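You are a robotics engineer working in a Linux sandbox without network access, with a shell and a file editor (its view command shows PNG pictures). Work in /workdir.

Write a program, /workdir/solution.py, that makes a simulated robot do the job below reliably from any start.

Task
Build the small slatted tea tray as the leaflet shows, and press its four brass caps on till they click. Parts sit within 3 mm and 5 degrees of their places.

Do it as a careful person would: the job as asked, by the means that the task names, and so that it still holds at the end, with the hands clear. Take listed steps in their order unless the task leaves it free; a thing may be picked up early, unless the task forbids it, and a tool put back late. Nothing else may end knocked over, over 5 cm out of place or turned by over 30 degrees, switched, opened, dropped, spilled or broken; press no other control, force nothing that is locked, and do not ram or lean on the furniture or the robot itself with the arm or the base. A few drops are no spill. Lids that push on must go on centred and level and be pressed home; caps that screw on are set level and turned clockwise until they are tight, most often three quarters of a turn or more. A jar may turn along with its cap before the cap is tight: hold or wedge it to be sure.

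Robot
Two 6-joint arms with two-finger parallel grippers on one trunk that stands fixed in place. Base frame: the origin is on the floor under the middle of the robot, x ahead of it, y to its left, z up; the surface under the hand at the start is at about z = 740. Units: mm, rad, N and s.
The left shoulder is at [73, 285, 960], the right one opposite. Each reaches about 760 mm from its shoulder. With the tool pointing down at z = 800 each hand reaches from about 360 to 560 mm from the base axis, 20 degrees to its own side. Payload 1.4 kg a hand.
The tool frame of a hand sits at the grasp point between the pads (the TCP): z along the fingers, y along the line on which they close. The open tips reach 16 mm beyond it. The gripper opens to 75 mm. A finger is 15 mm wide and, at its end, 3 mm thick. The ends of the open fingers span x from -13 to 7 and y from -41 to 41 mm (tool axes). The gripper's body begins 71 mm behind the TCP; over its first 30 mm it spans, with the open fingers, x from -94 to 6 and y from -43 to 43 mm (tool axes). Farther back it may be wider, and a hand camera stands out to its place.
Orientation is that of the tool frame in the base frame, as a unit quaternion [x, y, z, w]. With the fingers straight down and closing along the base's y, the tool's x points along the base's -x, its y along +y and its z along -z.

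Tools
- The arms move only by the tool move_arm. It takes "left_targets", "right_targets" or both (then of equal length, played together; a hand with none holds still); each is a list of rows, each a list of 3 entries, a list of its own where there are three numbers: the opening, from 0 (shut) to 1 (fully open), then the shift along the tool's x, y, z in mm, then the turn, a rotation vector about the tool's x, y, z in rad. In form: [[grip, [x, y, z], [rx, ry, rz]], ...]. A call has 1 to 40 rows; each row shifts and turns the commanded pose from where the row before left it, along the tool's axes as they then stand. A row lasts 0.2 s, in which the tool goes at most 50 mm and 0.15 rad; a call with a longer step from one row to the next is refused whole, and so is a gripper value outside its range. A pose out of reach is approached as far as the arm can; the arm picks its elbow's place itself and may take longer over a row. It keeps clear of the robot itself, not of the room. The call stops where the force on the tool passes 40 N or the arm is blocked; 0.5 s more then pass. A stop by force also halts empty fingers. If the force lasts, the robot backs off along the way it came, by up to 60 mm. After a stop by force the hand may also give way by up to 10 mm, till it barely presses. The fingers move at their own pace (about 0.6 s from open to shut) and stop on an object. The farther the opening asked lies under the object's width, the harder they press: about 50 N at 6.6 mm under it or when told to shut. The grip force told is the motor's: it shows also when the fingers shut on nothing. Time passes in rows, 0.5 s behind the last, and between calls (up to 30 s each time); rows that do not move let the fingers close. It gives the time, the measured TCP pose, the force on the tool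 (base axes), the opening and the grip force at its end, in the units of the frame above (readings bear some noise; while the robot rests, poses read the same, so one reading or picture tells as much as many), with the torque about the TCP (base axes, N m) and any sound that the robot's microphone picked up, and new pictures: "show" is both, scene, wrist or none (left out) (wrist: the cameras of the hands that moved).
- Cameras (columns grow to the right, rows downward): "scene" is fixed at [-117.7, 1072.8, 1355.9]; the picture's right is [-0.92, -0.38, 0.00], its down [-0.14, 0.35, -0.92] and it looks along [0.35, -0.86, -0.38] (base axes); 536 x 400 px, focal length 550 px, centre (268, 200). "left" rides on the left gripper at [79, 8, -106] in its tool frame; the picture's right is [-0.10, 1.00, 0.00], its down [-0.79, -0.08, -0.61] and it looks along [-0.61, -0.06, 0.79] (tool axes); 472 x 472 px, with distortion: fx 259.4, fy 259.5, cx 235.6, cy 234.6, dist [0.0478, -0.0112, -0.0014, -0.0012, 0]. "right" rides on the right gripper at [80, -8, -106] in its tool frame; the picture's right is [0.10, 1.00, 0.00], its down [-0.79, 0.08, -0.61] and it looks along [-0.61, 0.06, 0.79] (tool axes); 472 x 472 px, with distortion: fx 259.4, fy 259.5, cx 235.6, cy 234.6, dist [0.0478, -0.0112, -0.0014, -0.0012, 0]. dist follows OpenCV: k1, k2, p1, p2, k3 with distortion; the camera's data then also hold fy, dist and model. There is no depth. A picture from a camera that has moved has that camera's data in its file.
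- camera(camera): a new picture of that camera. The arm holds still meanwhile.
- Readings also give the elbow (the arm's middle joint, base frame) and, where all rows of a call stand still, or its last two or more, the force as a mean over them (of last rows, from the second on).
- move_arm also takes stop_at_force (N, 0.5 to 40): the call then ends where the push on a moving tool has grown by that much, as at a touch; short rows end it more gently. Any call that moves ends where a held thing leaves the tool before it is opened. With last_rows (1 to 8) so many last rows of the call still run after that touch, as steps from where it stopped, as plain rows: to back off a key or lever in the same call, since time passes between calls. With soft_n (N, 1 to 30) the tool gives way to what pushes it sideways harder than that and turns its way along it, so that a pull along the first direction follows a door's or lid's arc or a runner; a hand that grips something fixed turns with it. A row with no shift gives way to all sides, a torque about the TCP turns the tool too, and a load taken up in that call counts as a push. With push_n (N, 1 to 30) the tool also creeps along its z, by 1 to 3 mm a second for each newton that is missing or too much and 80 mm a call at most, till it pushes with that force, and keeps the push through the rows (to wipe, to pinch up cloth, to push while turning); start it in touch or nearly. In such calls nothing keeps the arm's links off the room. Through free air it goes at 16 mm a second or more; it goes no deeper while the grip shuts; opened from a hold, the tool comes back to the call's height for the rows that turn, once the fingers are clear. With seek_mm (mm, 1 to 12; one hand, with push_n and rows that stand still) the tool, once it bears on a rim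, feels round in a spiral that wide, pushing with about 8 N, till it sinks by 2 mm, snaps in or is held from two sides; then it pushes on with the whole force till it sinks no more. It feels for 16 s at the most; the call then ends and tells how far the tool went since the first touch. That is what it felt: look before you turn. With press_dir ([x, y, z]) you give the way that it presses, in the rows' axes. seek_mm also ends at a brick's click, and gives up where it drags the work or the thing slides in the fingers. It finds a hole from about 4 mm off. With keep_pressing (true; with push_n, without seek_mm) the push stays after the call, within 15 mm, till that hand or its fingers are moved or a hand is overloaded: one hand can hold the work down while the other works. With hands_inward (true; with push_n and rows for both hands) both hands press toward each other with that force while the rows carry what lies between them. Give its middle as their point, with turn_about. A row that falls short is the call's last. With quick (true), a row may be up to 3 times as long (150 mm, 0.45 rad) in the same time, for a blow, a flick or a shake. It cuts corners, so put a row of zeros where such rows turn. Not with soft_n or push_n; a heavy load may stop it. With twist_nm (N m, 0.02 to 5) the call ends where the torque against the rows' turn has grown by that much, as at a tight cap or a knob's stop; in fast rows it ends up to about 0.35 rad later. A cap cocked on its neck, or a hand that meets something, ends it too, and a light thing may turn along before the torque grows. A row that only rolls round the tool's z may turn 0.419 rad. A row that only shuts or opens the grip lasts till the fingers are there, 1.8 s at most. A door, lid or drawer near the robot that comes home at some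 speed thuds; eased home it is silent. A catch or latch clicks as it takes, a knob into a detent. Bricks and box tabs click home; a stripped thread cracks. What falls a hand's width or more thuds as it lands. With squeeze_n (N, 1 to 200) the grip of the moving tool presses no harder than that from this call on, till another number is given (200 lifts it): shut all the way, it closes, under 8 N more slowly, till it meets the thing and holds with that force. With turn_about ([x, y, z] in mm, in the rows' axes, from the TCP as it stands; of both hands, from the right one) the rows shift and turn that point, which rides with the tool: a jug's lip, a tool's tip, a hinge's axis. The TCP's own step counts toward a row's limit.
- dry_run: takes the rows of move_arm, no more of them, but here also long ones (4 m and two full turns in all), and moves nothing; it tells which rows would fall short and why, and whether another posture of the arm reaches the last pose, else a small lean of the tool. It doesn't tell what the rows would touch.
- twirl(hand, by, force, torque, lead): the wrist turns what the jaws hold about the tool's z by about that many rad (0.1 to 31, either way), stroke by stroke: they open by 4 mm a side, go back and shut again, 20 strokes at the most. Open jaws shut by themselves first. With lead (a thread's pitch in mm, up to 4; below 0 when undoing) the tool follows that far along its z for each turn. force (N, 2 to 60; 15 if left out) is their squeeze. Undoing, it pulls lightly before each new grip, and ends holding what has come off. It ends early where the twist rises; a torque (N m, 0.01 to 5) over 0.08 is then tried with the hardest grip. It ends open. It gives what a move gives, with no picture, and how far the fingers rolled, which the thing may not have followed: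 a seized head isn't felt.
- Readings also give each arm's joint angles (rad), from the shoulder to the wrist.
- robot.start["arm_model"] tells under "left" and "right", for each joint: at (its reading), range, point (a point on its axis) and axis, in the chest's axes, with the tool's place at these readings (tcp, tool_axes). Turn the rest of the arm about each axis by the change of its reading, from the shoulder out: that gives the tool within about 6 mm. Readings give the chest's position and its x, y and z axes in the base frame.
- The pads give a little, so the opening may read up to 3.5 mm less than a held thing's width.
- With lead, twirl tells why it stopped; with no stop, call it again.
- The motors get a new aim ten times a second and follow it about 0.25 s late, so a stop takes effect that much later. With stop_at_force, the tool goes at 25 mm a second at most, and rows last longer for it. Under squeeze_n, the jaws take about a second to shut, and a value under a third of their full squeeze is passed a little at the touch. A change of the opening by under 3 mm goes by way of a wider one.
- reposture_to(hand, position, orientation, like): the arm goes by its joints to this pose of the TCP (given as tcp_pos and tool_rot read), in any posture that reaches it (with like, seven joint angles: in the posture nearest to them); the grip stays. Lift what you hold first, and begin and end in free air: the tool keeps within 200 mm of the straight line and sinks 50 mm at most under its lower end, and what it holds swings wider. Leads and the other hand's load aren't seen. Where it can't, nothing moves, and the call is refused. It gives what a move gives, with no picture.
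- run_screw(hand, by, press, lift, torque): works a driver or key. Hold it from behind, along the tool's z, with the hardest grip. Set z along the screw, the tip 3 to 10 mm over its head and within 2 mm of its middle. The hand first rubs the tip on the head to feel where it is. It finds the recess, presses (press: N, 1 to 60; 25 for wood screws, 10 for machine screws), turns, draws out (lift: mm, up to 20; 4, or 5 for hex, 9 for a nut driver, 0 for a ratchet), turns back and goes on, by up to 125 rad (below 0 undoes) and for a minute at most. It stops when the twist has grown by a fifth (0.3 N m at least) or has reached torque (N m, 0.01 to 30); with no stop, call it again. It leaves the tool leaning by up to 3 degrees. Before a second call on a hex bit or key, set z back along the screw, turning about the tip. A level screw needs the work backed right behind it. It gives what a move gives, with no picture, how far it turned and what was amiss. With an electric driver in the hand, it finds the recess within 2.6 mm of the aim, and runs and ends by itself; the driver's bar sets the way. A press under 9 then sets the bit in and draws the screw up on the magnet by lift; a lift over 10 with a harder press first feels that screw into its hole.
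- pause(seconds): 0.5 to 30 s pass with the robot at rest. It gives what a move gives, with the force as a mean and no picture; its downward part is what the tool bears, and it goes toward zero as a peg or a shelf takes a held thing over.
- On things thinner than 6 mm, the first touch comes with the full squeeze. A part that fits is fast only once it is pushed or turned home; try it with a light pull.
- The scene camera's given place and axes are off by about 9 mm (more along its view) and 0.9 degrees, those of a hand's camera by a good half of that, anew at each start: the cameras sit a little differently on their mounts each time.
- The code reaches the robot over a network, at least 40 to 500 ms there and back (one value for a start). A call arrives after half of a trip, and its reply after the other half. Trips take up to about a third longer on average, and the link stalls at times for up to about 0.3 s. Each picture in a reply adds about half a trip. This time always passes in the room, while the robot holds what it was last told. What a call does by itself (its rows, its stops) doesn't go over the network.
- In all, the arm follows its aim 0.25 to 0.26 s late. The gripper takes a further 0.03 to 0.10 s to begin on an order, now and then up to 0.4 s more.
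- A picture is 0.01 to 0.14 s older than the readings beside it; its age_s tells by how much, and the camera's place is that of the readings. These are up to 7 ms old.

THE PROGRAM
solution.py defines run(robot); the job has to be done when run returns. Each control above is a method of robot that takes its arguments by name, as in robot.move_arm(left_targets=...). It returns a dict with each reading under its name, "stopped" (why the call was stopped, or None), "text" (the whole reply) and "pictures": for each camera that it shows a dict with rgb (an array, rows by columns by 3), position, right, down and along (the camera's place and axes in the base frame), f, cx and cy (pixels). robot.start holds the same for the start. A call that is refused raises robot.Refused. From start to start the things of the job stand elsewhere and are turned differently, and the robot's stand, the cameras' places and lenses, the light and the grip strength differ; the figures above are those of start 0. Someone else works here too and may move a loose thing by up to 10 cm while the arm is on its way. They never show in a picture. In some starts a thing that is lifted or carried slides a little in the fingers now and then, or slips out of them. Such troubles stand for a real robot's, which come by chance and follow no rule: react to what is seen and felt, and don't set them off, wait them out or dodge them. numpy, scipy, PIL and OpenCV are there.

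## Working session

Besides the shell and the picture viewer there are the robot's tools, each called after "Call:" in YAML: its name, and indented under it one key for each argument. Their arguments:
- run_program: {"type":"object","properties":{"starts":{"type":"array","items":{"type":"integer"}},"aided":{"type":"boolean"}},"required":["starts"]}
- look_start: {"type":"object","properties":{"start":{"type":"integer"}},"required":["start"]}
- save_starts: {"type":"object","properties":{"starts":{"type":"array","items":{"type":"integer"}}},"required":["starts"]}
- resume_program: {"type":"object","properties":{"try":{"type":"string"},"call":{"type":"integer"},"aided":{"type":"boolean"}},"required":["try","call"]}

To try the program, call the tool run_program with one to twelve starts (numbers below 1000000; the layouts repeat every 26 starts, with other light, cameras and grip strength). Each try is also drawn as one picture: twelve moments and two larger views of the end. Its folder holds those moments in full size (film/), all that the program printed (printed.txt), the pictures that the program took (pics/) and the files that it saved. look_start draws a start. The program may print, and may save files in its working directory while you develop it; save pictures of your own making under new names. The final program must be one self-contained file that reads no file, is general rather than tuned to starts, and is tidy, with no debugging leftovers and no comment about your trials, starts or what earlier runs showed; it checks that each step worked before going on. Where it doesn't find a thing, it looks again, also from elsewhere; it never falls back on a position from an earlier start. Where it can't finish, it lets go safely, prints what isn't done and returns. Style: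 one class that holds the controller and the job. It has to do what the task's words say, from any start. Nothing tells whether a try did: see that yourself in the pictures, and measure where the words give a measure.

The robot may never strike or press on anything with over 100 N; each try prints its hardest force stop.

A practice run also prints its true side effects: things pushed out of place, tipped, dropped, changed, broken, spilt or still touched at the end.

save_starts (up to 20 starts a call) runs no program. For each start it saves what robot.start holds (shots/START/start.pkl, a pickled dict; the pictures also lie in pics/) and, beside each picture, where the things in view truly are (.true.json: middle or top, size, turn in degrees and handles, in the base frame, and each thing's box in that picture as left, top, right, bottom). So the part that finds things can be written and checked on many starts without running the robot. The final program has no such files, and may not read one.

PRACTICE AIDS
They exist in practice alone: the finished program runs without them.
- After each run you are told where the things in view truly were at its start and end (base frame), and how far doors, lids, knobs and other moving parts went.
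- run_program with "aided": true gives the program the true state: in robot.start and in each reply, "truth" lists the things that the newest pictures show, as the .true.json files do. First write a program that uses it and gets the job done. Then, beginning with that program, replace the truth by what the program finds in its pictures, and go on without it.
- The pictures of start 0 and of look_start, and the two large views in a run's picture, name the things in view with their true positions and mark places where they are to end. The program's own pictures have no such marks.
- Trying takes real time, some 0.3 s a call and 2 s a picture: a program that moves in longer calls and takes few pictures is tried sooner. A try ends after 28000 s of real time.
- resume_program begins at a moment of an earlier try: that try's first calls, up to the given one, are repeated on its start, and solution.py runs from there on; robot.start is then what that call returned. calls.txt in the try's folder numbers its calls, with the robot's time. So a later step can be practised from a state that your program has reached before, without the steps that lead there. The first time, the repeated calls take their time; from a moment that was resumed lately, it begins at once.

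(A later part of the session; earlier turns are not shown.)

```bash
cd /workdir && cat src/c_vision.py
```

```text
# ---------------------------------------------------------------- pictures

def project(lens, points):
    depth = np.maximum(points[..., 2], 1.0)
    x, y = points[..., 0] / depth, points[..., 1] / depth
    k1, k2, p1, p2, k3 = lens.dist
    square = np.minimum(x * x + y * y, 2.5)
    gain = 1 + square * (k1 + square * (k2 + square * k3))
    return np.stack([lens.fx * (x * gain + 2 * p1 * x * y + p2 * (square + 2 * x * x)) + lens.cx,
                     lens.fy * (y * gain + p1 * (square + 2 * y * y) + 2 * p2 * x * y) + lens.cy], -1)


def rays(lens, pixels):
    matrix = np.array([[lens.fx, 0, lens.cx], [0, lens.fy, lens.cy], [0, 0, 1]])
    flat = cv2.undistortPoints(np.asarray(pixels, np.float64).reshape(-1, 1, 2), matrix, lens.dist).reshape(-1, 2)
    return np.c_[flat, np.ones(len(flat))]


def sample(image, pixels):
    """The image's values at an array of pixel positions with two leading axes."""
    pixels = pixels.astype(np.float32)
    return cv2.remap(image, pixels[..., 0], pixels[..., 1], cv2.INTER_LINEAR, borderMode=cv2.BORDER_REPLICATE)


def ramp(values, low, high):
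    return np.clip((values - low) / (high - low), 0, 1)


def blurred(image, sigma):
    return cv2.GaussianBlur(image, (0, 0), sigma)


def balanced(rgb):
    """The picture without its colour cast; the gripper's grey body, always in view, is the reference."""
    rows, columns = rgb.shape[:2]
    grey = rgb[int(rows * 0.81):int(rows * 0.91), int(columns * 0.38):int(columns * 0.62)].reshape(-1, 3).mean(0) + 2
    return (rgb * np.clip(grey[1] / grey, 0.8, 1.25)).astype(np.float32)


def colour_maps(image):
    """For each colour of the work, how far each pixel is of it (0 to 1); brightness counts against the table's."""
    red, green, blue = np.log(blurred(image, 0.6) + 6).transpose(2, 0, 1)
    warm, yellow = red - green, green - blue
    table = ramp(warm, -0.03, -0.08) * ramp(yellow, 0.0, 0.05)
    bare = green[table > 0.9]
    lit = green - (np.percentile(bare, 60) if len(bare) > 3000 else np.median(green[-60:-30, 190:280]) + 0.8)
    reddish = ramp(warm - 0.2 * yellow, 0.08, 0.26) * ramp(warm, 0.15, 0.32)
    neutral = ramp(np.hypot(warm, yellow), 0.14, 0.07)
    return {'red': reddish, 'green': table,
            'tan': ramp(yellow, 0.14, 0.26) * ramp(warm, -0.02, 0.06) * ramp(warm - 0.2 * yellow, 0.26, 0.16),
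            'brass': ramp(yellow, 0.35, 0.6) * ramp(warm, -0.02, 0.05) * ramp(warm - 0.2 * yellow, 0.2, 0.1),
            'pale': neutral * ramp(lit, -0.5, -0.3),
            'black': neutral * ramp(lit, -0.1, -0.3)}


def edge_maps(image):
    """Edge strength (0 to 1) across each of eight directions."""
    smooth = np.sqrt(blurred(image, 0.8) + 8)
    across, down = cv2.Sobel(smooth, cv2.CV_32F, 1, 0), cv2.Sobel(smooth, cv2.CV_32F, 0, 1)
    xx, yy, xy = [cv2.transform(product, np.ones((1, 3))) for product in (across * across, down * down, across * down)]
    angles = np.arange(8) * np.pi / 8
    strengths = [cv2.sqrt(np.abs(xx * float(c * c) + yy * float(s * s) + xy * float(2 * c * s)))
                 for c, s in zip(np.cos(angles), np.sin(angles))]
    strengths = [np.maximum(strength - strengths[index - 4], 0) for index, strength in enumerate(strengths)]
    return [strength / (strength + 3) for strength in strengths]


def gripper_mask(lens, size, mount, width, margin):
    """True where the hand does not hide the room."""
    mask = np.ones(size, np.uint8)
    tip = [(6, 0, 14.3), (6, 2.7, 13.6), (-8.4, 0, 11.6)]
    knee = [(6.2, 0, -14), (6.2, 7.5, -14), (-30.5, 1, -14), (-30.5, 6, -14)]
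    base = [(6.1, 1, -62), (6.1, 27.5, -62), (-72, 3, -62), (-72, 20, -62)]
    solids = [(np.array(a + b) + Y * width / 2) * (1, sign, 1) for a, b in ((tip, knee), (knee, base)) for sign in (1, -1)]
    for solid in solids:
        pixels = project(lens, apply(inverse(mount), solid))
        cv2.fillConvexPoly(mask, cv2.convexHull(np.round(pixels).astype(np.int32)), 0)
    mask[int(project(lens, apply(inverse(mount), (6, 0, -56)))[1]):] = 0
    return cv2.erode(mask, np.ones((2 * margin + 1,) * 2, np.uint8), borderValue=0) > 0


def picture_layers(view, key):
    """Colour or edge maps of a view, blurred to a scale; they are made when first needed."""
    if key not in view.layers:
        name, scale = key
        if scale:
            sharp = picture_layers(view, (name, 0))
            view.layers[key] = np.array([blurred(layer, scale) for layer in sharp]) if name == 'edges' else blurred(sharp, scale)
        elif name == 'edges':
            view.layers[key] = edge_maps(view.image)
        else:
            view.layers.update({(colour, 0): layer for colour, layer in colour_maps(view.image).items()})
    return view.layers[key]


def hidden(points, eye, boxes):
    """Which points have one of the boxes between them and the eye."""
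    if not len(boxes):
        return np.zeros(len(points), bool)
    towards = eye - points
    towards = np.where(np.abs(towards) < 1e-6, 1e-6, towards)
    cuts = (boxes[None] - points[:, None, None]) / towards[:, None, None]
    enter, leave = cuts.min(2).max(2), cuts.max(2).min(2)
    return ((enter < leave) & (leave > 0) & (enter < 1)).any(1)


def visible_edges(view, shape, place, blockers=()):
    """The pieces of a shape that a view shows when the shape lies at place (camera axes).

    Blockers are other things, as pairs of their place in the shape's axes and their boxes.
    """
    pieces, eye = shape.pieces, inverse(place)[:3, 3]
    along, outward, spread = pieces[:, 3:6], pieces[:, 6:9], pieces[:, 9]
    sideways = unit(np.cross(along, eye - pieces[:, :3]))
    sideways *= np.where(np.sum(sideways * outward, 1) < 0, -1, 1)[:, None]
    outline = np.sum(sideways * outward, 1) >= np.cos(spread) - 1e-9
    crease = ~outline & (np.sum((eye - pieces[:, :3]) * outward, 1) > 0) & (spread > 0.6)
    bulge = np.where(outline[:, None], sideways, outward)
    points = pieces[:, :3] + bulge * pieces[:, 10:11]
    probes = points + bulge * 0.8
    inside = apply(place, points)
    pixels = project(view.lens, inside)
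    rows, columns = view.free.shape
    keep = (outline | crease) & (inside[:, 2] > 25) & (np.abs(inside[:, :2]).max(1) < 1.3 * inside[:, 2])
    keep &= view.free[np.clip(pixels[:, 1], 0, rows - 1).astype(int), np.clip(pixels[:, 0], 0, columns - 1).astype(int)]
    keep[keep] = ~hidden(probes[keep], eye, shape.boxes)
    for where, boxes in blockers:
        back = inverse(where)
        keep[keep] = ~hidden(apply(back, probes[keep]), apply(back, eye), boxes)
    points, pixels, inside = points[keep], pixels[keep], inside[keep]
    shifts = np.stack([project(view.lens, inside + 0.1 * axis) - pixels for axis in place[:3, :3].T], -1) * 10
    tangent = np.einsum('nij,nj->ni', shifts, along[keep])
    normal = unit(tangent[:, ::-1] * (1, -1))
    normal *= np.where(np.einsum('ni,nij,nj->n', normal, shifts, sideways[keep]) < 0, -1, 1)[:, None]
    weight = np.minimum(np.linalg.norm(tangent, axis=1) * pieces[keep, 11] / 4, 1) * np.where(outline[keep], 1, 0.3)
    return Record(pixels=pixels, normal=normal, outline=outline[keep], weight=weight, points=points,
                  motion=np.concatenate([shifts, np.cross(points[:, None], shifts)], -1))


def match_scores(view, shape, edges, steps, scale):
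    """How well the edges, moved by each of the steps, lie on the picture's edges and colour borders."""
    rows, columns = view.free.shape
    moved = steps.astype(np.float32) @ edges.motion.transpose(2, 1, 0).reshape(6, -1).astype(np.float32)
    x, y = np.split(moved + edges.pixels.T.ravel().astype(np.float32), 2, 1)
    direction = np.round(np.arctan2(edges.normal[:, 1], edges.normal[:, 0]) * 8 / np.pi).astype(int) % 8
    stack = picture_layers(view, ('edges', scale)).reshape(-1, columns)
    found = cv2.remap(stack, x, np.clip(y, 0, rows - 1) + (direction * rows).astype(np.float32), cv2.INTER_NEAREST)
    scores = found @ edges.weight.astype(np.float32)
    colour = picture_layers(view, (shape.colour, scale))
    dx, dy = (edges.normal.T * (1 + scale)).astype(np.float32)
    inner, outer = [cv2.remap(colour, x + sign * dx, y + sign * dy, cv2.INTER_NEAREST, borderMode=cv2.BORDER_REPLICATE)
                    for sign in (-1, 1)]
    return (scores + (inner - 0.7 * outer) @ (edges.weight * edges.outline).astype(np.float32)) / edges.weight.sum()


def search(view, shape, place, doubt, blockers, seed):
    """The best match among many poses drawn from the doubt (a covariance of steps in the shape's axes)."""
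    random = np.random.default_rng(seed)
    root = np.linalg.cholesky(doubt)
    edges = visible_edges(view, shape, place, blockers)
    if len(edges.weight) < 6:
        return place
    across = np.einsum('ni,nij->nj', edges.normal, edges.motion) @ root
    _, sizes, axes = np.linalg.svd(across * np.sqrt(edges.weight / edges.weight.sum())[:, None], full_matrices=False)
    basis = axes @ root.T
    crowd = np.zeros((1, 6))
    scales = [scale for scale in (6.0, 3.0, 1.6) if scale < sizes[0] * 0.8] + [0.8]
    for number, scale in enumerate(scales + [0.8]):
        fine = 0.5 if number == len(scales) else 1.0
        spread = np.full(6, 1.3) if number == 0 else np.minimum(fine * 0.6 * scale / np.maximum(sizes, 1e-6), 0.5)
        count = 4000 if number == 0 else 1500
        crowd = np.r_[crowd, crowd[random.integers(len(crowd), size=count)] + random.normal(size=(count, 6)) * spread]
        scores = match_scores(view, shape, edges, crowd @ basis, scale) - 0.003 * np.sum(crowd ** 2, 1)
        crowd = crowd[np.argsort(-scores)[:30]]
    return place @ from_step(crowd[0] @ basis)


def edge_offsets(view, edges, reach):
    """For each piece, how far out the nearest clear edge of the picture lies (px), and how clear it is."""
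    spots = np.arange(-reach - 1.5, reach + 1.51, 0.5)
    tangent = edges.normal[:, ::-1] * (1, -1)
    line = edges.pixels[:, None] + spots[None, :, None] * edges.normal[:, None]
    profile = sum(sample(view.image, line + shift * tangent[:, None]) for shift in (-1.2, 0, 1.2)) / 3
    profile = (profile[:, 2:] + 2 * profile[:, 1:-1] + profile[:, :-2]) / 4
    slope = np.linalg.norm(profile[:, 2:] - profile[:, :-2], axis=2)
    spots, middle = spots[3:-3], slope[:, 1:-1]
    peaks = (middle >= slope[:, 2:]) & (middle > slope[:, :-2])
    merit = np.where(peaks, middle * np.exp(-0.5 * (spots / (0.6 * reach)) ** 2), 0)
    best, index = merit.argmax(1), np.arange(len(merit))
    before, at, after = slope[index, best], slope[index, best + 1], slope[index, best + 2]
    offsets = spots[best] + 0.25 * np.clip((before - after) / np.minimum(before - 2 * at + after, -1e-6), -1, 1)
    return offsets, np.where(merit.max(1) > 0, ramp(at, 2.5, 10), 0)


def refine(view, shape, place, guess, doubt, blockers):
    """Draws the shape's edges onto those of the picture; gives its place, the doubt left and the support."""
    prior = np.linalg.inv(doubt)
    knowledge = np.zeros((6, 6))
    for reach in (3.0, 2.5, 2.0, 1.5, 1.5):
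        edges = visible_edges(view, shape, place, blockers)
        if len(edges.weight) < 6:
            return Record(place=guess, doubt=doubt, knowledge=0 * knowledge, support=0.0, seen=0.0, colour=0.0)
        offsets, clear = edge_offsets(view, edges, reach)
        across = np.einsum('ni,nij->nj', edges.normal, edges.motion)
        strayed, step = to_step(inverse(guess) @ place), np.zeros(6)
        for tolerance in (reach, reach / 2, reach / 3):
            left = offsets - across @ step
            weight = edges.weight * clear / (1 + (left / tolerance) ** 2) ** 2 / 0.5 ** 2
            knowledge = across.T @ (across * weight[:, None])
            step = np.linalg.solve(knowledge + prior, across.T @ (weight * offsets) - prior @ strayed)
        place = place @ from_step(step)
    outline = edges.weight * edges.outline
    colour = sample(picture_layers(view, (shape.colour, 0)), (edges.pixels - 1.8 * edges.normal)[None])[0]
    return Record(place=place, doubt=np.linalg.inv(knowledge + prior), knowledge=knowledge, seen=outline.sum(),
                  support=outline @ (clear * (np.abs(left) < 0.8)) / max(outline.sum(), 1),
                  colour=outline @ colour / max(outline.sum(), 1))


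def fit(view, shape, guess, doubt, blockers=(), enough=0.85):
    """Finds a shape near a guess, both in the camera's axes; a poor match is searched for again."""
    best, start = None, guess
    for attempt in range(4):
        place = search(view, shape, start, doubt * (1, 0.3, 2, 0.3)[attempt], blockers, attempt)
        found = refine(view, shape, place, guess, doubt, blockers)
        if best is None or found.support > best.support:
            best = found
        if best.support > enough:
            break
        start = guess if attempt == 1 else found.place
    return best


def doubt_of(shift, turn):
    """A covariance of steps from spreads in mm and in degrees."""
    return np.diag(np.r_[np.broadcast_to(shift, 3), np.radians(np.broadcast_to(turn, 3))] ** 2)


def carry(motion):
    """The matrix that turns a small step in the inner axes of a motion into one in its outer axes."""
    matrix, (x, y, z) = motion[:3, :3], motion[:3, 3]
    return np.block([[matrix, np.array([[0, -z, y], [z, 0, -x], [-y, x, 0]]) @ matrix], [np.zeros((3, 3)), matrix]])


def carried(doubt, motion):
    matrix = carry(motion)
    return matrix @ doubt @ matrix.T


# ---------------------------------------------------------------- maps of the table

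CELL = 2.0
COLOURS = ('red', 'green', 'tan', 'brass', 'pale', 'black')


def table_map(views, height, low, high):
    """The colour maps of several views, laid onto a level plane and averaged; near, steep views count most."""
    x, y = np.meshgrid(np.arange(low[0], high[0], CELL), np.arange(low[1], high[1], CELL))
    points = np.stack([x, y, np.full_like(x, height)], -1).astype(np.float32)
    sums = {colour: np.zeros(x.shape, np.float32) for colour in COLOURS}
    total = np.zeros(x.shape, np.float32)
    for view in views:
        inside = apply(inverse(view.camera).astype(np.float32), points)
        pixels = project(view.lens, inside)
        weight = sample(view.free.astype(np.float32), pixels) * (np.abs(inside[..., :2]).max(-1) < 1.3 * inside[..., 2])
        distance = np.linalg.norm(inside, axis=-1)
        weight *= ((view.camera[2, 3] - height) / distance) ** 4 * (300 / distance) ** 2
        total += weight
        for colour in COLOURS:
            sums[colour] += weight * sample(picture_layers(view, (colour, 0)), pixels)
    return Record(low=np.array(low, float), seen=total > 1e-3,
                  layers={colour: layer / np.maximum(total, 1e-3) for colour, layer in sums.items()})


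def footprint(length, width, yaw, reach):
    """A turned rectangle as a kernel that reaches so many mm from its middle."""
    x, y = np.meshgrid(*[np.arange(-int(reach / CELL), int(reach / CELL) + 1) * CELL] * 2)
    along, across = x * np.cos(yaw) + y * np.sin(yaw), y * np.cos(yaw) - x * np.sin(yaw)
    return (ramp(length / 2 - np.abs(along), -CELL / 2, CELL / 2)
            * ramp(width / 2 - np.abs(across), -CELL / 2, CELL / 2)).astype(np.float32)


def patch_kernel(length, width, border, yaw):
    """Rewards a layer inside a rectangle and punishes it round about."""
    reach = np.hypot(length, width) / 2 + border
    inner = footprint(length, width, yaw, reach)
    sides = footprint(length, width + 2 * border, yaw, reach) - footprint(length, width + border, yaw, reach)
    ends = footprint(length + 2 * border, width, yaw, reach) - footprint(length + border, width, yaw, reach)
    return inner / inner.sum() - 0.7 * sides / sides.sum() - 0.3 * ends / ends.sum()


def covered(ground, place, length, width):
    """The cells of a map under a rectangle."""
    mask = np.zeros(ground.seen.shape, np.uint8)
    corners = (apply(place, rectangle(length / 2, width / 2, 0))[:, :2] - ground.low) / CELL
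    cv2.fillConvexPoly(mask, np.round(corners).astype(np.int32), 1)
    return mask > 0


def find_patches(ground, layer, length, width, border, count):
    """The places (x, y, yaw) where a layer best shows a rectangle of this size, the best first."""
    turns = 1 if length == width else 36 if 50 < width < 200 else 60
    best, best_yaw = np.full(layer.shape, -1, np.float32), np.zeros(layer.shape)
    for yaw in np.arange(turns) * np.pi / turns:
        score = cv2.filter2D(layer.astype(np.float32), -1, patch_kernel(length, width, border, yaw), borderType=cv2.BORDER_CONSTANT)
        best_yaw[score > best] = yaw
        best = np.maximum(best, score)
    patches = []
    while len(patches) < count and best.max() > 0.2:
        index = np.unravel_index(best.argmax(), best.shape)
        x, y = ground.low + CELL * np.array(index[::-1])
        patches.append((x, y, best_yaw[index]))
        best[covered(ground, flat_pose(x, y, 0, best_yaw[index]), 1.7 * length + 6, 1.7 * width + 4)] = -1
    return patches


def disc(diameter):
    return cv2.getStructuringElement(cv2.MORPH_ELLIPSE, (int(diameter / CELL) | 1,) * 2)


def table_top(ground):
    green = cv2.morphologyEx((ground.layers['green'] > 0.6).astype(np.uint8), cv2.MORPH_OPEN, disc(14))
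    return cv2.fillConvexPoly(np.zeros_like(green), cv2.convexHull(cv2.findNonZero(green)), 1) > 0


def lay_of_land(ground, known):
    """Adds to a map where the boards are, and how high the things that are no parts may rise.

    Such things, like the leaflet, are taken to lean back from the robot.
    """
    ground.boards = np.zeros_like(ground.table)
    boardlike = (0.6 - 0.6 * ground.layers['green'] + 0.4 * ground.layers['pale']) * ground.table
    for x, y, yaw in find_patches(ground, boardlike, *BOARD[:2], 20, 2):
        ground.boards |= covered(ground, flat_pose(x, y, 0, yaw), *BOARD[:2])
    other = ground.table & ground.seen & (ground.layers['green'] < 0.5) & (cv2.dilate(ground.boards.astype(np.uint8), disc(20)) == 0)
    for thing in known:
        length, width, height = SIZES[thing.kind]
        other &= ~covered(ground, thing.place, length + height, width + height)
    ground.other = cv2.morphologyEx(other.astype(np.uint8), cv2.MORPH_OPEN, disc(70)) > 0
    ground.rise = np.minimum(np.cumsum(cv2.dilate(ground.other.astype(np.uint8), disc(24)), 1) * CELL * 2.2, 290)


def best_views(views, kind, place):
    """The views that show a part, those first that show all of it from near and steeply."""
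    length, _, height = SIZES[kind]
    line = apply(place, np.linspace((-length / 2, 0, height / 2), (length / 2, 0, height / 2), 9))

    def merit(view):
        inside = apply(inverse(view.camera), line)
        shown = sample(view.free.astype(np.float32), project(view.lens, inside)[None])[0] > 0.5
        shown &= (inside[:, 2] > 40) & (np.abs(inside[:, :2]).max(1) < 1.3 * inside[:, 2])
        return shown.mean() ** 2 * (1 + shown[::8].sum()) * (view.camera[2, 3] - place[2, 3]) / (inside[4] @ inside[4])

    return sorted([view for view in views if merit(view) > 0], key=merit, reverse=True)


def overlap(first, second):
    """Whether much of one part's middle line lies within the other, so that they cannot both be there."""
    def share(one, other):
        line = np.outer(np.linspace(-0.5, 0.5, 11) * SIZES[one.kind][0], X)
        inside = np.abs(apply(inverse(other.place) @ one.place, line)[:, :2]) < np.array(SIZES[other.kind][:2]) / 2 + 3
        return inside.all(1).mean()

    return max(share(first, second), share(second, first)) > 0.3


def cells(ground, layer, points):
    """A layer's values under some points."""
    index = np.round((points[..., :2] - ground.low) / CELL).astype(int)
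    return layer[np.clip(index[..., 1], 0, layer.shape[0] - 1), np.clip(index[..., 0], 0, layer.shape[1] - 1)]


# ---------------------------------------------------------------- calibration

# The errors of one hand: six joint offsets, a step from the camera's given place to its true one, and a shift
# and a tilt of the arm's root. Offsets in the wrist are taken to turn the tool at rest without shifting it.
HAND_SPREAD = np.r_[0.008, 0.008, 0.008, 0.05, 0.03, 0.05, 4, 4, 6, np.radians([0.6] * 3), 2.5, 2.5, 2, 0.007, 0.005]
WRIST_SHIFT = np.array([[-240.0, 0, 0], [0, 166.0, -44.0], [44.0, 0, 0]])
UNKNOWNS = len(HAND_SPREAD)
MODEL_DOUBT = doubt_of(0.8, 0.2)


def true_root(hand, errors):
    return pose(hand.root + errors[12:15] - WRIST_SHIFT @ errors[3:6], rotation((*errors[15:17], 0)))


def tool_pose(hand, joints, errors=None):
    errors = hand.errors if errors is None else errors
    return true_root(hand, errors) @ forward(np.zeros(3), joints + errors[:6])


def joints_for(hand, tools):
    return solve(np.zeros(3), inverse(true_root(hand, hand.errors)) @ tools) - hand.errors[:6]


def mount_pose(hand, errors=None):
    return hand.given_mount @ from_step((hand.errors if errors is None else errors)[6:12])


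def camera_pose(hand, joints, errors=None):
    return tool_pose(hand, joints, errors) @ mount_pose(hand, errors)


def slopes(function, values):
    """A function's value and its derivatives."""
    value = function(values)
    return value, np.stack([(function(values + 1e-5 * step) - value) / 1e-5 for step in np.eye(len(values))], 1)


def weigh(knowledge, doubt):
    """What is left of a fit's knowledge when a further doubt is added."""
    return knowledge @ np.linalg.inv(np.eye(6) + doubt @ knowledge)


def expected_place(sighting, unknowns):
    """Where the camera should see the tool or the frame, given its hand's errors and the frame's x, y, z, yaw."""
    if sighting.stay is None:
        return inverse(mount_pose(sighting.hand, unknowns))
    return inverse(camera_pose(sighting.hand, sighting.joints, unknowns)) @ flat_pose(*unknowns[UNKNOWNS:])


def unknowns_of(sighting):
    """Which of all unknowns (each hand's errors, the table's height, x, y, yaw of each stay) a sighting tells of."""
    own = np.arange(UNKNOWNS) + UNKNOWNS * sighting.hand.number
    if sighting.stay is None:
        return own
    first = 2 * UNKNOWNS + 1 + 3 * sighting.stay
    return np.r_[own, first, first + 1, 2 * UNKNOWNS, first + 2]


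def adjust(sightings, values, middle, spread):
    """Fits all unknowns to sightings of the fingers and of the frame; gives them and their covariance."""
    for round_ in range(3):
        normal, pull = np.diag(spread ** -2.0), (middle - values) / spread ** 2
        for sighting in sightings:
            index, back = unknowns_of(sighting), inverse(sighting.place)
            off, matrix = slopes(lambda unknowns: to_step(back @ expected_place(sighting, unknowns)), values[index])
            sighting.misfit = off @ sighting.knowledge @ off
            weighted = matrix.T @ sighting.knowledge / (1 + (sighting.misfit / 30 if round_ else 0))
            normal[np.ix_(index, index)] += weighted @ matrix
            pull[index] -= weighted @ off
        values = values + np.linalg.solve(normal, pull)
    return values, np.linalg.inv(normal)
```

```bash
cd /workdir && cat src/d_grips.py && cat dev.py && cat o3.py
```

```text
# ---------------------------------------------------------------- grips and seats

TABLE, FULL_OPENING = 740.0, 75.0
STAND_FRONT, STAND_TOP = 165.0, 865.0
PAD = np.array([0.0, 0.0, 9.0])
LEANS = np.radians(np.arange(-36, 43, 6))
SIDES = np.radians([0, -8, 8, -16, 16, -24, 24, -32, 32, -40, 40, -48, 48])

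# Where the pads may take a part: x, y, the turn of the tool, the width there, the tips' height, and a price.
HOLDS = {'frame': [(x, 70, 0, 12, 28, 0) for x in (-30, 0, 30)] + [(x, -70, 0, 12, 28, 0) for x in (-30, 0, 30)]
         + [(x, 0, ROUND, 14, 28, 0.5) for x in (-107, 107)],
         'pan': [(0, 0, 0, 12, 10, 0), (0, 0, ROUND, 50, 10, 0.3)],
         'bearer': [(0, 0, 0, 10, 5, 0), (-21, 0, 0, 10, 5, 0.2), (-42, 0, 0, 10, 5, 1), (21, 0, 0, 10, 5, 2)],
         'slat': [(-25, 0, 0, 14, 6, 0), (-40, 0, 0, 14, 6, 0.5), (-75, 0, 0, 14, 6, 2.5), (0, 0, 0, 14, 6, 1.5),
                  (35, 0, 0, 14, 6, 4)],
         'rail': [(0, 0, 0, 24, 3, 0), (-20, 0, 0, 24, 3, 0.4), (20, 0, 0, 24, 3, 1)],
         'cap': [(0, 0, 0, 16, 4, 0)]}


def hand_points(opening):
    """Points on the finger tips, and on the rest of the hand, in the tool's axes."""
    tips = [(5, 1.5, 14.3), (-8.4, 1.5, 11.4), (6, 5, 0), (-18, 3, 0)]
    fingers = [(6, 7.5, -14), (-30, 5, -14), (6, 16, -36), (-22, 13, -36), (-49, 10, -36), (6, 27, -61), (-32, 24, -61),
               (-70, 20, -61)]
    tips, fingers = [np.vstack([(np.array(points) + Y * opening / 2) * (1, sign, 1) for sign in (1, -1)])
                     for points in (tips, fingers)]
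    body = [(x, y, -71) for x in (6, -27, -61, -94) for y in (-50, -17, 17, 50)]
    camera = [(x, y, z) for x, z in ((50, -100), (96, -93), (110, -111)) for y in (-30, 0, 30)]
    return tips, np.vstack([fingers, body, camera])


def gripping_pose(x, y, turn, width, tip_height, lean, side):
    """The tool's pose in the axes of a part. With a lean to the side the part rolls into the closing pads."""
    attitude = rotation(rotation(Z * turn)[:, 0] * side) @ tool_attitude(turn, lean)
    lowest = (hand_points(opening_for(width, side))[0] @ attitude.T)[:, 2].min()
    height = max(tip_height - 9 * abs(np.sin(side)), 1.5) - lowest
    pad = attitude @ PAD
    inward = rotation(Z * turn)[:, 1] * np.tan(side) * (tip_height + 4 - height - pad[2])
    return pose(np.r_[(np.array([x, y, 0]) - pad + inward)[:2], height], attitude)


def opening_for(width, side=0.0):
    return width + 14 - 2 * abs(np.sin(side))


def grips_of(kind):
    """All grips on a kind of part. Their tool poses are indexed by grip, lean to the side, and turn of the part."""
    count = 24 if kind == 'cap' else 2
    turns = np.array([flat_pose(0, 0, 0, yaw) for yaw in np.arange(count) * 2 * np.pi / count])
    sides = SIDES[:1] if kind in ('frame', 'pan', 'cap') else SIDES
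    holds = [(hold, lean) for hold in HOLDS[kind] for lean in LEANS]
    tools = np.array([[turns @ gripping_pose(*hold[:5], lean, side) for side in sides] for hold, lean in holds])
    return Record(tools=tools, turns=turns, sides=sides, widths=np.array([hold[3] for hold, _ in holds], float),
                  prices=np.array([hold[5] + ((lean - 0.05) / 0.4) ** 2 for hold, lean in holds]))


GRIPS = {kind: grips_of(kind) for kind in HOLDS}


def make_seats():
    """The places of the parts in the frame, in the leaflet's order; entry is how far above its seat a part goes in."""
    seats = [('pan', 0, 0, 7.5, 0, 38.5)]
    seats += [('bearer', x, 0, 23, ROUND, 23) for x in (POCKET_X, -POCKET_X)]
    seats += [('slat', 0, y, 32, 0, 14) for y in (np.arange(6) - 2.5) * SLAT_PITCH]
    seats += [('rail', x, 0, RIM_HEIGHT, ROUND, 20) for x in (PIN_X, -PIN_X)]
    seats += [('cap', PIN_X * a, PIN_Y * b, RIM_HEIGHT + 12, 0, 8) for a, b in SIGNS]
    return [Record(kind=kind, place=flat_pose(x, y, z, yaw), entry=entry, filled=False)
            for kind, x, y, z, yaw, entry in seats]


def corners_of(kind):
    length, width, height = SIZES[kind]
    return np.vstack([rectangle(length / 2, width / 2, z) for z in (0, height)])


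def levelled(place):
    return flat_pose(*place[:3, 3], heading(place))


def squared(hold, kind):
    """How a part that lay so in the tool's axes sits once the pads have closed on it."""
    height = SIZES[kind][2]
    middle, across = apply(hold, Z * height / 2), hold[1, :3]
    if kind == 'cap':
        axis = unit(across * (1, 1, 0))
    else:
        axis = np.eye(3)[np.abs(across[:2]).argmax()]
    axis = hold[:3, :3] @ axis * np.sign(across @ axis)
    matrix = rotation(unit(np.cross(axis, Y)) * np.arccos(min(axis[1], 1))) @ hold[:3, :3]
    return pose(middle * (1, kind == 'frame', 1) - matrix[:, 2] * height / 2, matrix)


def relief(ground, things):
    """How high everything on the table stands: as it is, and broadened for sparse points to be checked against."""
    fine = (TABLE + np.maximum(ground.boards * BOARD[2], ground.rise)).astype(np.float32)
    fine[:, :max(0, int((STAND_FRONT - ground.low[0]) / CELL))] = STAND_TOP
    for thing in things:
        for low, high in SHAPES[thing.kind].boxes:
            corners = apply(thing.place, np.array(np.meshgrid(*zip(low, high))).reshape(3, -1).T)
            outline = cv2.convexHull(np.round((corners[:, :2] - ground.low) / CELL).astype(np.int32))
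            top = cv2.fillConvexPoly(np.zeros_like(fine), outline, float(corners[:, 2].max()))
            np.maximum(fine, top, out=fine)
    return Record(low=ground.low, fine=fine, broad=cv2.dilate(fine, disc(20)))


def clearance(heights, layer, tools, points):
    """How far the lowest of some points that ride with the tool stays above a layer of the relief."""
    moved = np.swapaxes(tools[..., :3, :3] @ points.T + tools[..., :3, 3:], -1, -2)
    return (moved[..., 2] - cells(heights, layer, moved)).min(-1)





# ================================================================ DEV ONLY
import pickle, time as _t, traceback
np.set_printoptions(precision=1, suppress=True, linewidth=200)
LOG = open('log.txt', 'w')
D = Record(job=None, n=0, calls=0, views=[], opts={})
def log(*a):
    t = D.job.reply['time_s'] if D.job else 0
    print(f'[{D.calls} {t:.0f}s]', *a, file=LOG, flush=True)
def fmt(step): return f'{step[:3]} {np.degrees(step[3:])}'
def overlay(v, items):
    S = 2
    im = cv2.resize(np.clip(v.image[..., ::-1], 0, 255).astype(np.uint8), None, fx=S, fy=S, interpolation=cv2.INTER_CUBIC)
    for it in items:
        e = visible_edges(v, *it)
        for u, o in zip(e.pixels, e.outline):
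            cv2.circle(im, tuple(((u + .5) * S * 16 - 8).astype(int)), 12, (0, 255, 0) if o else (255, 255, 0), -1, cv2.LINE_AA, 4)
    return im[:700]
_observe = TrayBuilder.observe
def observe(view, thing, doubt, others, needed):
    before = thing.place
    f = _observe(view, thing, doubt, others, needed)
    if hasattr(view, 'n') and view.n == D.n and D.job.heights is not None and not D.opts.get('quiet'):
        bl = [(inverse(view.camera @ f.place) @ o.place, SHAPES[o.kind].boxes) for o in others]
        view.items.append((SHAPES[thing.kind], f.place, bl))
        cv2.imwrite(f'v{view.n:03d}.jpg', overlay(view, view.items), [1, 88])
        log(f'  v{view.n} {thing.kind} sup {f.support:.2f} col {f.colour:.2f} n {f.seen:.0f} moved', fmt(to_step(inverse(before) @ view.camera @ f.place)), 'sd', np.sqrt(np.diag(f.doubt))[:3], '' if f.good else 'BAD')
        D.fits.append(Record(n=view.n, kind=thing.kind, before=before, place=view.camera @ f.place, doubt=doubt, others=[(o.kind, o.place) for o in others], support=f.support))
    return f
TrayBuilder.observe = staticmethod(observe)
D.fits = []
_view = TrayBuilder.view
def view(self, hand):
    v = _view(self, hand); D.n += 1; v.n = D.n; v.items = []
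    D.views.append(Record(n=v.n, png=cv2.imencode('.png', self.reply['pictures'][hand.name]['rgb'])[1], lens=v.lens, joints=v.joints, width=v.width, hand=hand.number, truth=self.reply.get('truth'), call=D.calls))
    return v
TrayBuilder.view = view
def truth_near(kind, place):
    best = None
    for t in (D.job.reply.get('truth') or []):
        if kind in t['name'] and 'board' not in t['name']:
            d = apply(place, Z * t['size'][2] / 2) - t['centre'] if kind != 'cap' or 1 else 0
            if best is None or np.linalg.norm(d) < np.linalg.norm(best[0]): best = d, t
    return best
def wrap(name, before=None, after=None):
    f = getattr(TrayBuilder, name, None)
    if f is None: return
    def g(self, *a, **k):
        if before: before(self, *a, **k)
        r = f(self, *a, **k)
        if after: after(self, r, *a, **k)
        return r
    setattr(TrayBuilder, name, g)
def a_play(s, r, hand, path, look=False, **k):
    if D.opts.get('moves') and s.heights is not None:
        g = tool_pose(hand, hand.goal)
        snd = [l for l in s.reply['text'].splitlines() if 'sound' in l.lower() or 'heard' in l.lower()]
        log(f'    play {len(path)} z {g[2,3]-TABLE:.1f} off', hand.tool[:3, 3] - g[:3, 3], 'q', (hand.joints - hand.goal) * 1e3, 'F', np.round(s.reply[hand.name + '_contact_force']), 'w', hand.width, *snd)
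wrap('play', after=a_play)
def a_stock(s, r, *a):
    log('stock', ' '.join(f'{p.kind}{np.round(p.place[:3,3]).astype(int).tolist()}:{p.score:.2f}' for p in s.parts))
    log('frame', s.frame.place[:3, 3], np.degrees(heading(s.frame.place)))
wrap('take_stock', after=a_stock)
def b_pick(s, plan):
    A = plan.tool[:3, :3]
    log(f'PICK {plan.part.kind} {plan.hand.name} cost {plan.cost:.1f} at', plan.part.place[:3, 3], 'tool', plan.tool[:3, 3], 'z', np.degrees(np.arcsin(A[:2, 2])), 'spot', None if plan.spot is None else plan.spot[:3, 3])
wrap('pick', before=b_pick)
wrap('insert', before=lambda s, hand, seat: log('INSERT', seat.kind, seat.place[:3, 3]))
class Spy:
    def __init__(s, r): s.r = r; s.start = r.start; s.Refused = r.Refused
    def __getattr__(s, n):
        def f(**k):
            D.calls += 1
            r = getattr(s.r, n)(**k)
            if r.get('stopped'): log('STOP', n, r['stopped'])
            if n != 'move_arm': log('call', n, r['text'][:150].replace('\n', ' | '))
            return r
        return f
def dump():
    j = D.job
    pickle.dump(dict(views=D.views, fits=D.fits, hands=j.hands), open('views.pkl', 'wb'))
def run(robot):
    D.opts = OPTS
    D.job = job = TrayBuilder(Spy(robot))
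    try:
        OPTS.get('main', TrayBuilder.build)(job)
    except Exception:
        log(traceback.format_exc()); print(traceback.format_exc()[-300:])
    dump()
    print('filled', ''.join(s.kind[0] if s.filled else '-' for s in job.seats), job.reply['time_s'], D.calls)
def prep(j,hand,seat):
    part=hand.held;turns=GRIPS[part.kind].turns
    costs=j.pose_costs(hand,(j.frame.place@seat.place@turns@inverse(hand.hold))[None],np.array([hand.width+4]),j.heights,False)[0]
    turn=turns[costs.argmin()]
    seating=lambda off=np.eye(4): j.frame.place@seat.place@turn@off@inverse(hand.hold)
    view=j.travel(hand,reachable(joints_for(hand,raised(seating(),seat.entry+45))),look=True)
    j.observe_held(view,doubt_of((2,.3,2),(.3,2,.3)));j.observe_frame(view,doubt_of((3,3,2),(.4,.4,1.)))
    j.play(hand,paced([hand.goal,reachable(joints_for(hand,raised(seating(),seat.entry+35)))]))
    log('joints',joints_for(hand,seating()))
    return seating
def fetch(j,seat):
    plans=[p for part in j.parts if part.kind==seat.kind for p in j.direct_plans(part,seat)]
    plan=min(plans,key=lambda p:p.cost);j.pick(plan);return plan.hand


# x,y,z,roll,pitch,yaw,shove x,shove y
def script(m):
    if m=='A': return [(0,0,15,0,0,0,0,0),(0,0,8,0,0,0,0,0),(0,0,1,0,0,0,0,0),(0,0,-7,0,0,0,0,0)]
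    if m=='E': return [(0,-2,-.3,-16,0,0,0,0),(0,-2,-.3,-16,0,0,0,3),(0,-2,-.3,-16,0,0,0,5.5),(0,-1,-3,-11,0,0,0,4.5),(0,0,-5,-5,0,0,0,3.5),(0,0,-7,0,0,0,0,2),(0,0,-8,0,0,0,0,0)]
    if m=='F': return [(0,-2,-.5,-24,0,0,0,0),(0,-2,-.5,-24,0,0,0,3),(0,-2,-.5,-24,0,0,0,5.5),(0,-1,-3,-18,0,0,0,4.5),(0,0,-4,-12,0,0,0,3.5),(0,0,-5.5,-6,0,0,0,3.5),(0,0,-7,0,0,0,0,2),(0,0,-8,0,0,0,0,0)]
    if m=='D': return [(-2.5,-2,3.2,-24,3,0,0,0),(-2.5,-2,3.2,-24,3,0,3,2),(-2.5,-2,3.2,-24,3,0,5.5,4),(-1.5,-2,1,-24,1.5,-.4,4.5,4),(-.5,-2,-1.5,-24,0,-.4,3,4),(0,-1.5,-2.5,-22,0,.3,1.5,5.5),(0,-1,-3,-18,0,.3,0,4.5),(0,0,-4,-12,0,0,0,3.5),(0,0,-5.5,-6,0,0,0,3.5),(0,0,-7,0,0,0,0,2),(0,0,-8,0,0,0,0,0)]
    if m=='S': return [(0,0,2,0,0,0,0,0)]
def main(j):
    j.take_stock(j.calibrate())
    res={}
    seat=j.seats[1];K=seat.kind
    D.opts['moves']=0;hand=fetch(j,seat);seating=prep(j,hand,seat);E=seat.entry
    def rows(steps,a,b):
        out=[]
        for s in np.array(steps,float)*(a,b,1,b,a,a*b,a,b):
            T=seating(from_step(np.r_[s[:2],s[2]+E,0,0,0])@from_step(np.r_[0,0,0,np.radians(s[3:6]*(0,1,1))])@from_step(np.r_[0,0,0,np.radians(s[3:6]*(1,0,0))]));q=joints_for(hand,T)
            S=seating()@hand.hold
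            def f(w):
                P=tool_pose(hand,np.r_[q[:3],w])@hand.hold
                return np.r_[(inverse(S)@P)[:2,3],heading(inverse(S)@P)]
            _,J=slopes(f,q[3:])
            out.append(np.r_[q[:3],q[3:]+np.linalg.solve(J,[s[6],s[7],0])])
        return out
    def state(): return to_step(inverse(seating()@hand.hold)@hand.tool@hand.hold)-[0,0,E,0,0,0]
    def trial(m):
        f0=j.frame.place
        view=j.land(hand,raised(seating(),E+6),1.5,look=True,tries=2)
        j.observe_held(view,doubt_of((1,.3,1),(.3,1.5,.3)));j.observe_frame(view,j.frame.doubt+doubt_of(2.,.8))
        d=to_step(inverse(f0)@j.frame.place);log('FRAME',np.round(np.hypot(*d[:2]),1),np.round(np.degrees(d[5]),1))
        S=script(m)
        a,b=max([(a,b) for a in(1,-1) for b in(1,-1)],key=lambda ab:min(joint_room(np.array(rows(S,*ab))).min(),.6)+.01*ab[0])
        R=rows(S,a,b);T=tool_pose(hand,R[0])
        if m in 'EFD':
            j.land(hand,raised(T,5),.8,tries=3);j.land(hand,T,9,tries=1)
        else: j.land(hand,raised(seating(),E+3),.6,tries=3)
        s0=state();s1=s0
        if m=='A': j.play(hand,paced([hand.goal,R[0],R[0]-RUN_UP])+R)
        elif m=='S':
            r=j.robot.move_arm(**{hand.name+'_targets':[[0,[0,0,0],[0,0,0]]]*2},push_n=6,seek_mm=4,press_dir=(-hand.reading[2,:3]).round(3).tolist());j.read(hand,r)
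            log('SEEK',r['text'][:700].replace('\n',' | '))
        else:
            j.play(hand,R[1:3]);s1=state();j.play(hand,R[3:])
        s2=state();ok=s2[2]<-4
        if m=='S': j.regain(hand)
        elif ok: j.play(hand,j.column(hand,seating(),E-8,3,5))
        s3=state();r=int(ok)+int(s3[2]<7-E or m=='S' and ok);res.setdefault(m,[]).append(r)
        log('TRY',m,r,(a,b),'|',s0[:3],'|',s1[:3],'|',fmt(s2),'|',s3[:3])
        j.play(hand,j.column(hand,seating(),state()[2]+E,E+12))
    for n in range(6):
        for m in 'AEFD': trial(m)
    print({k:''.join(map(str,v)) for k,v in res.items()})
    for n in range(3): trial('S')
    print(res['S'])
OPTS=dict(main=main)
```

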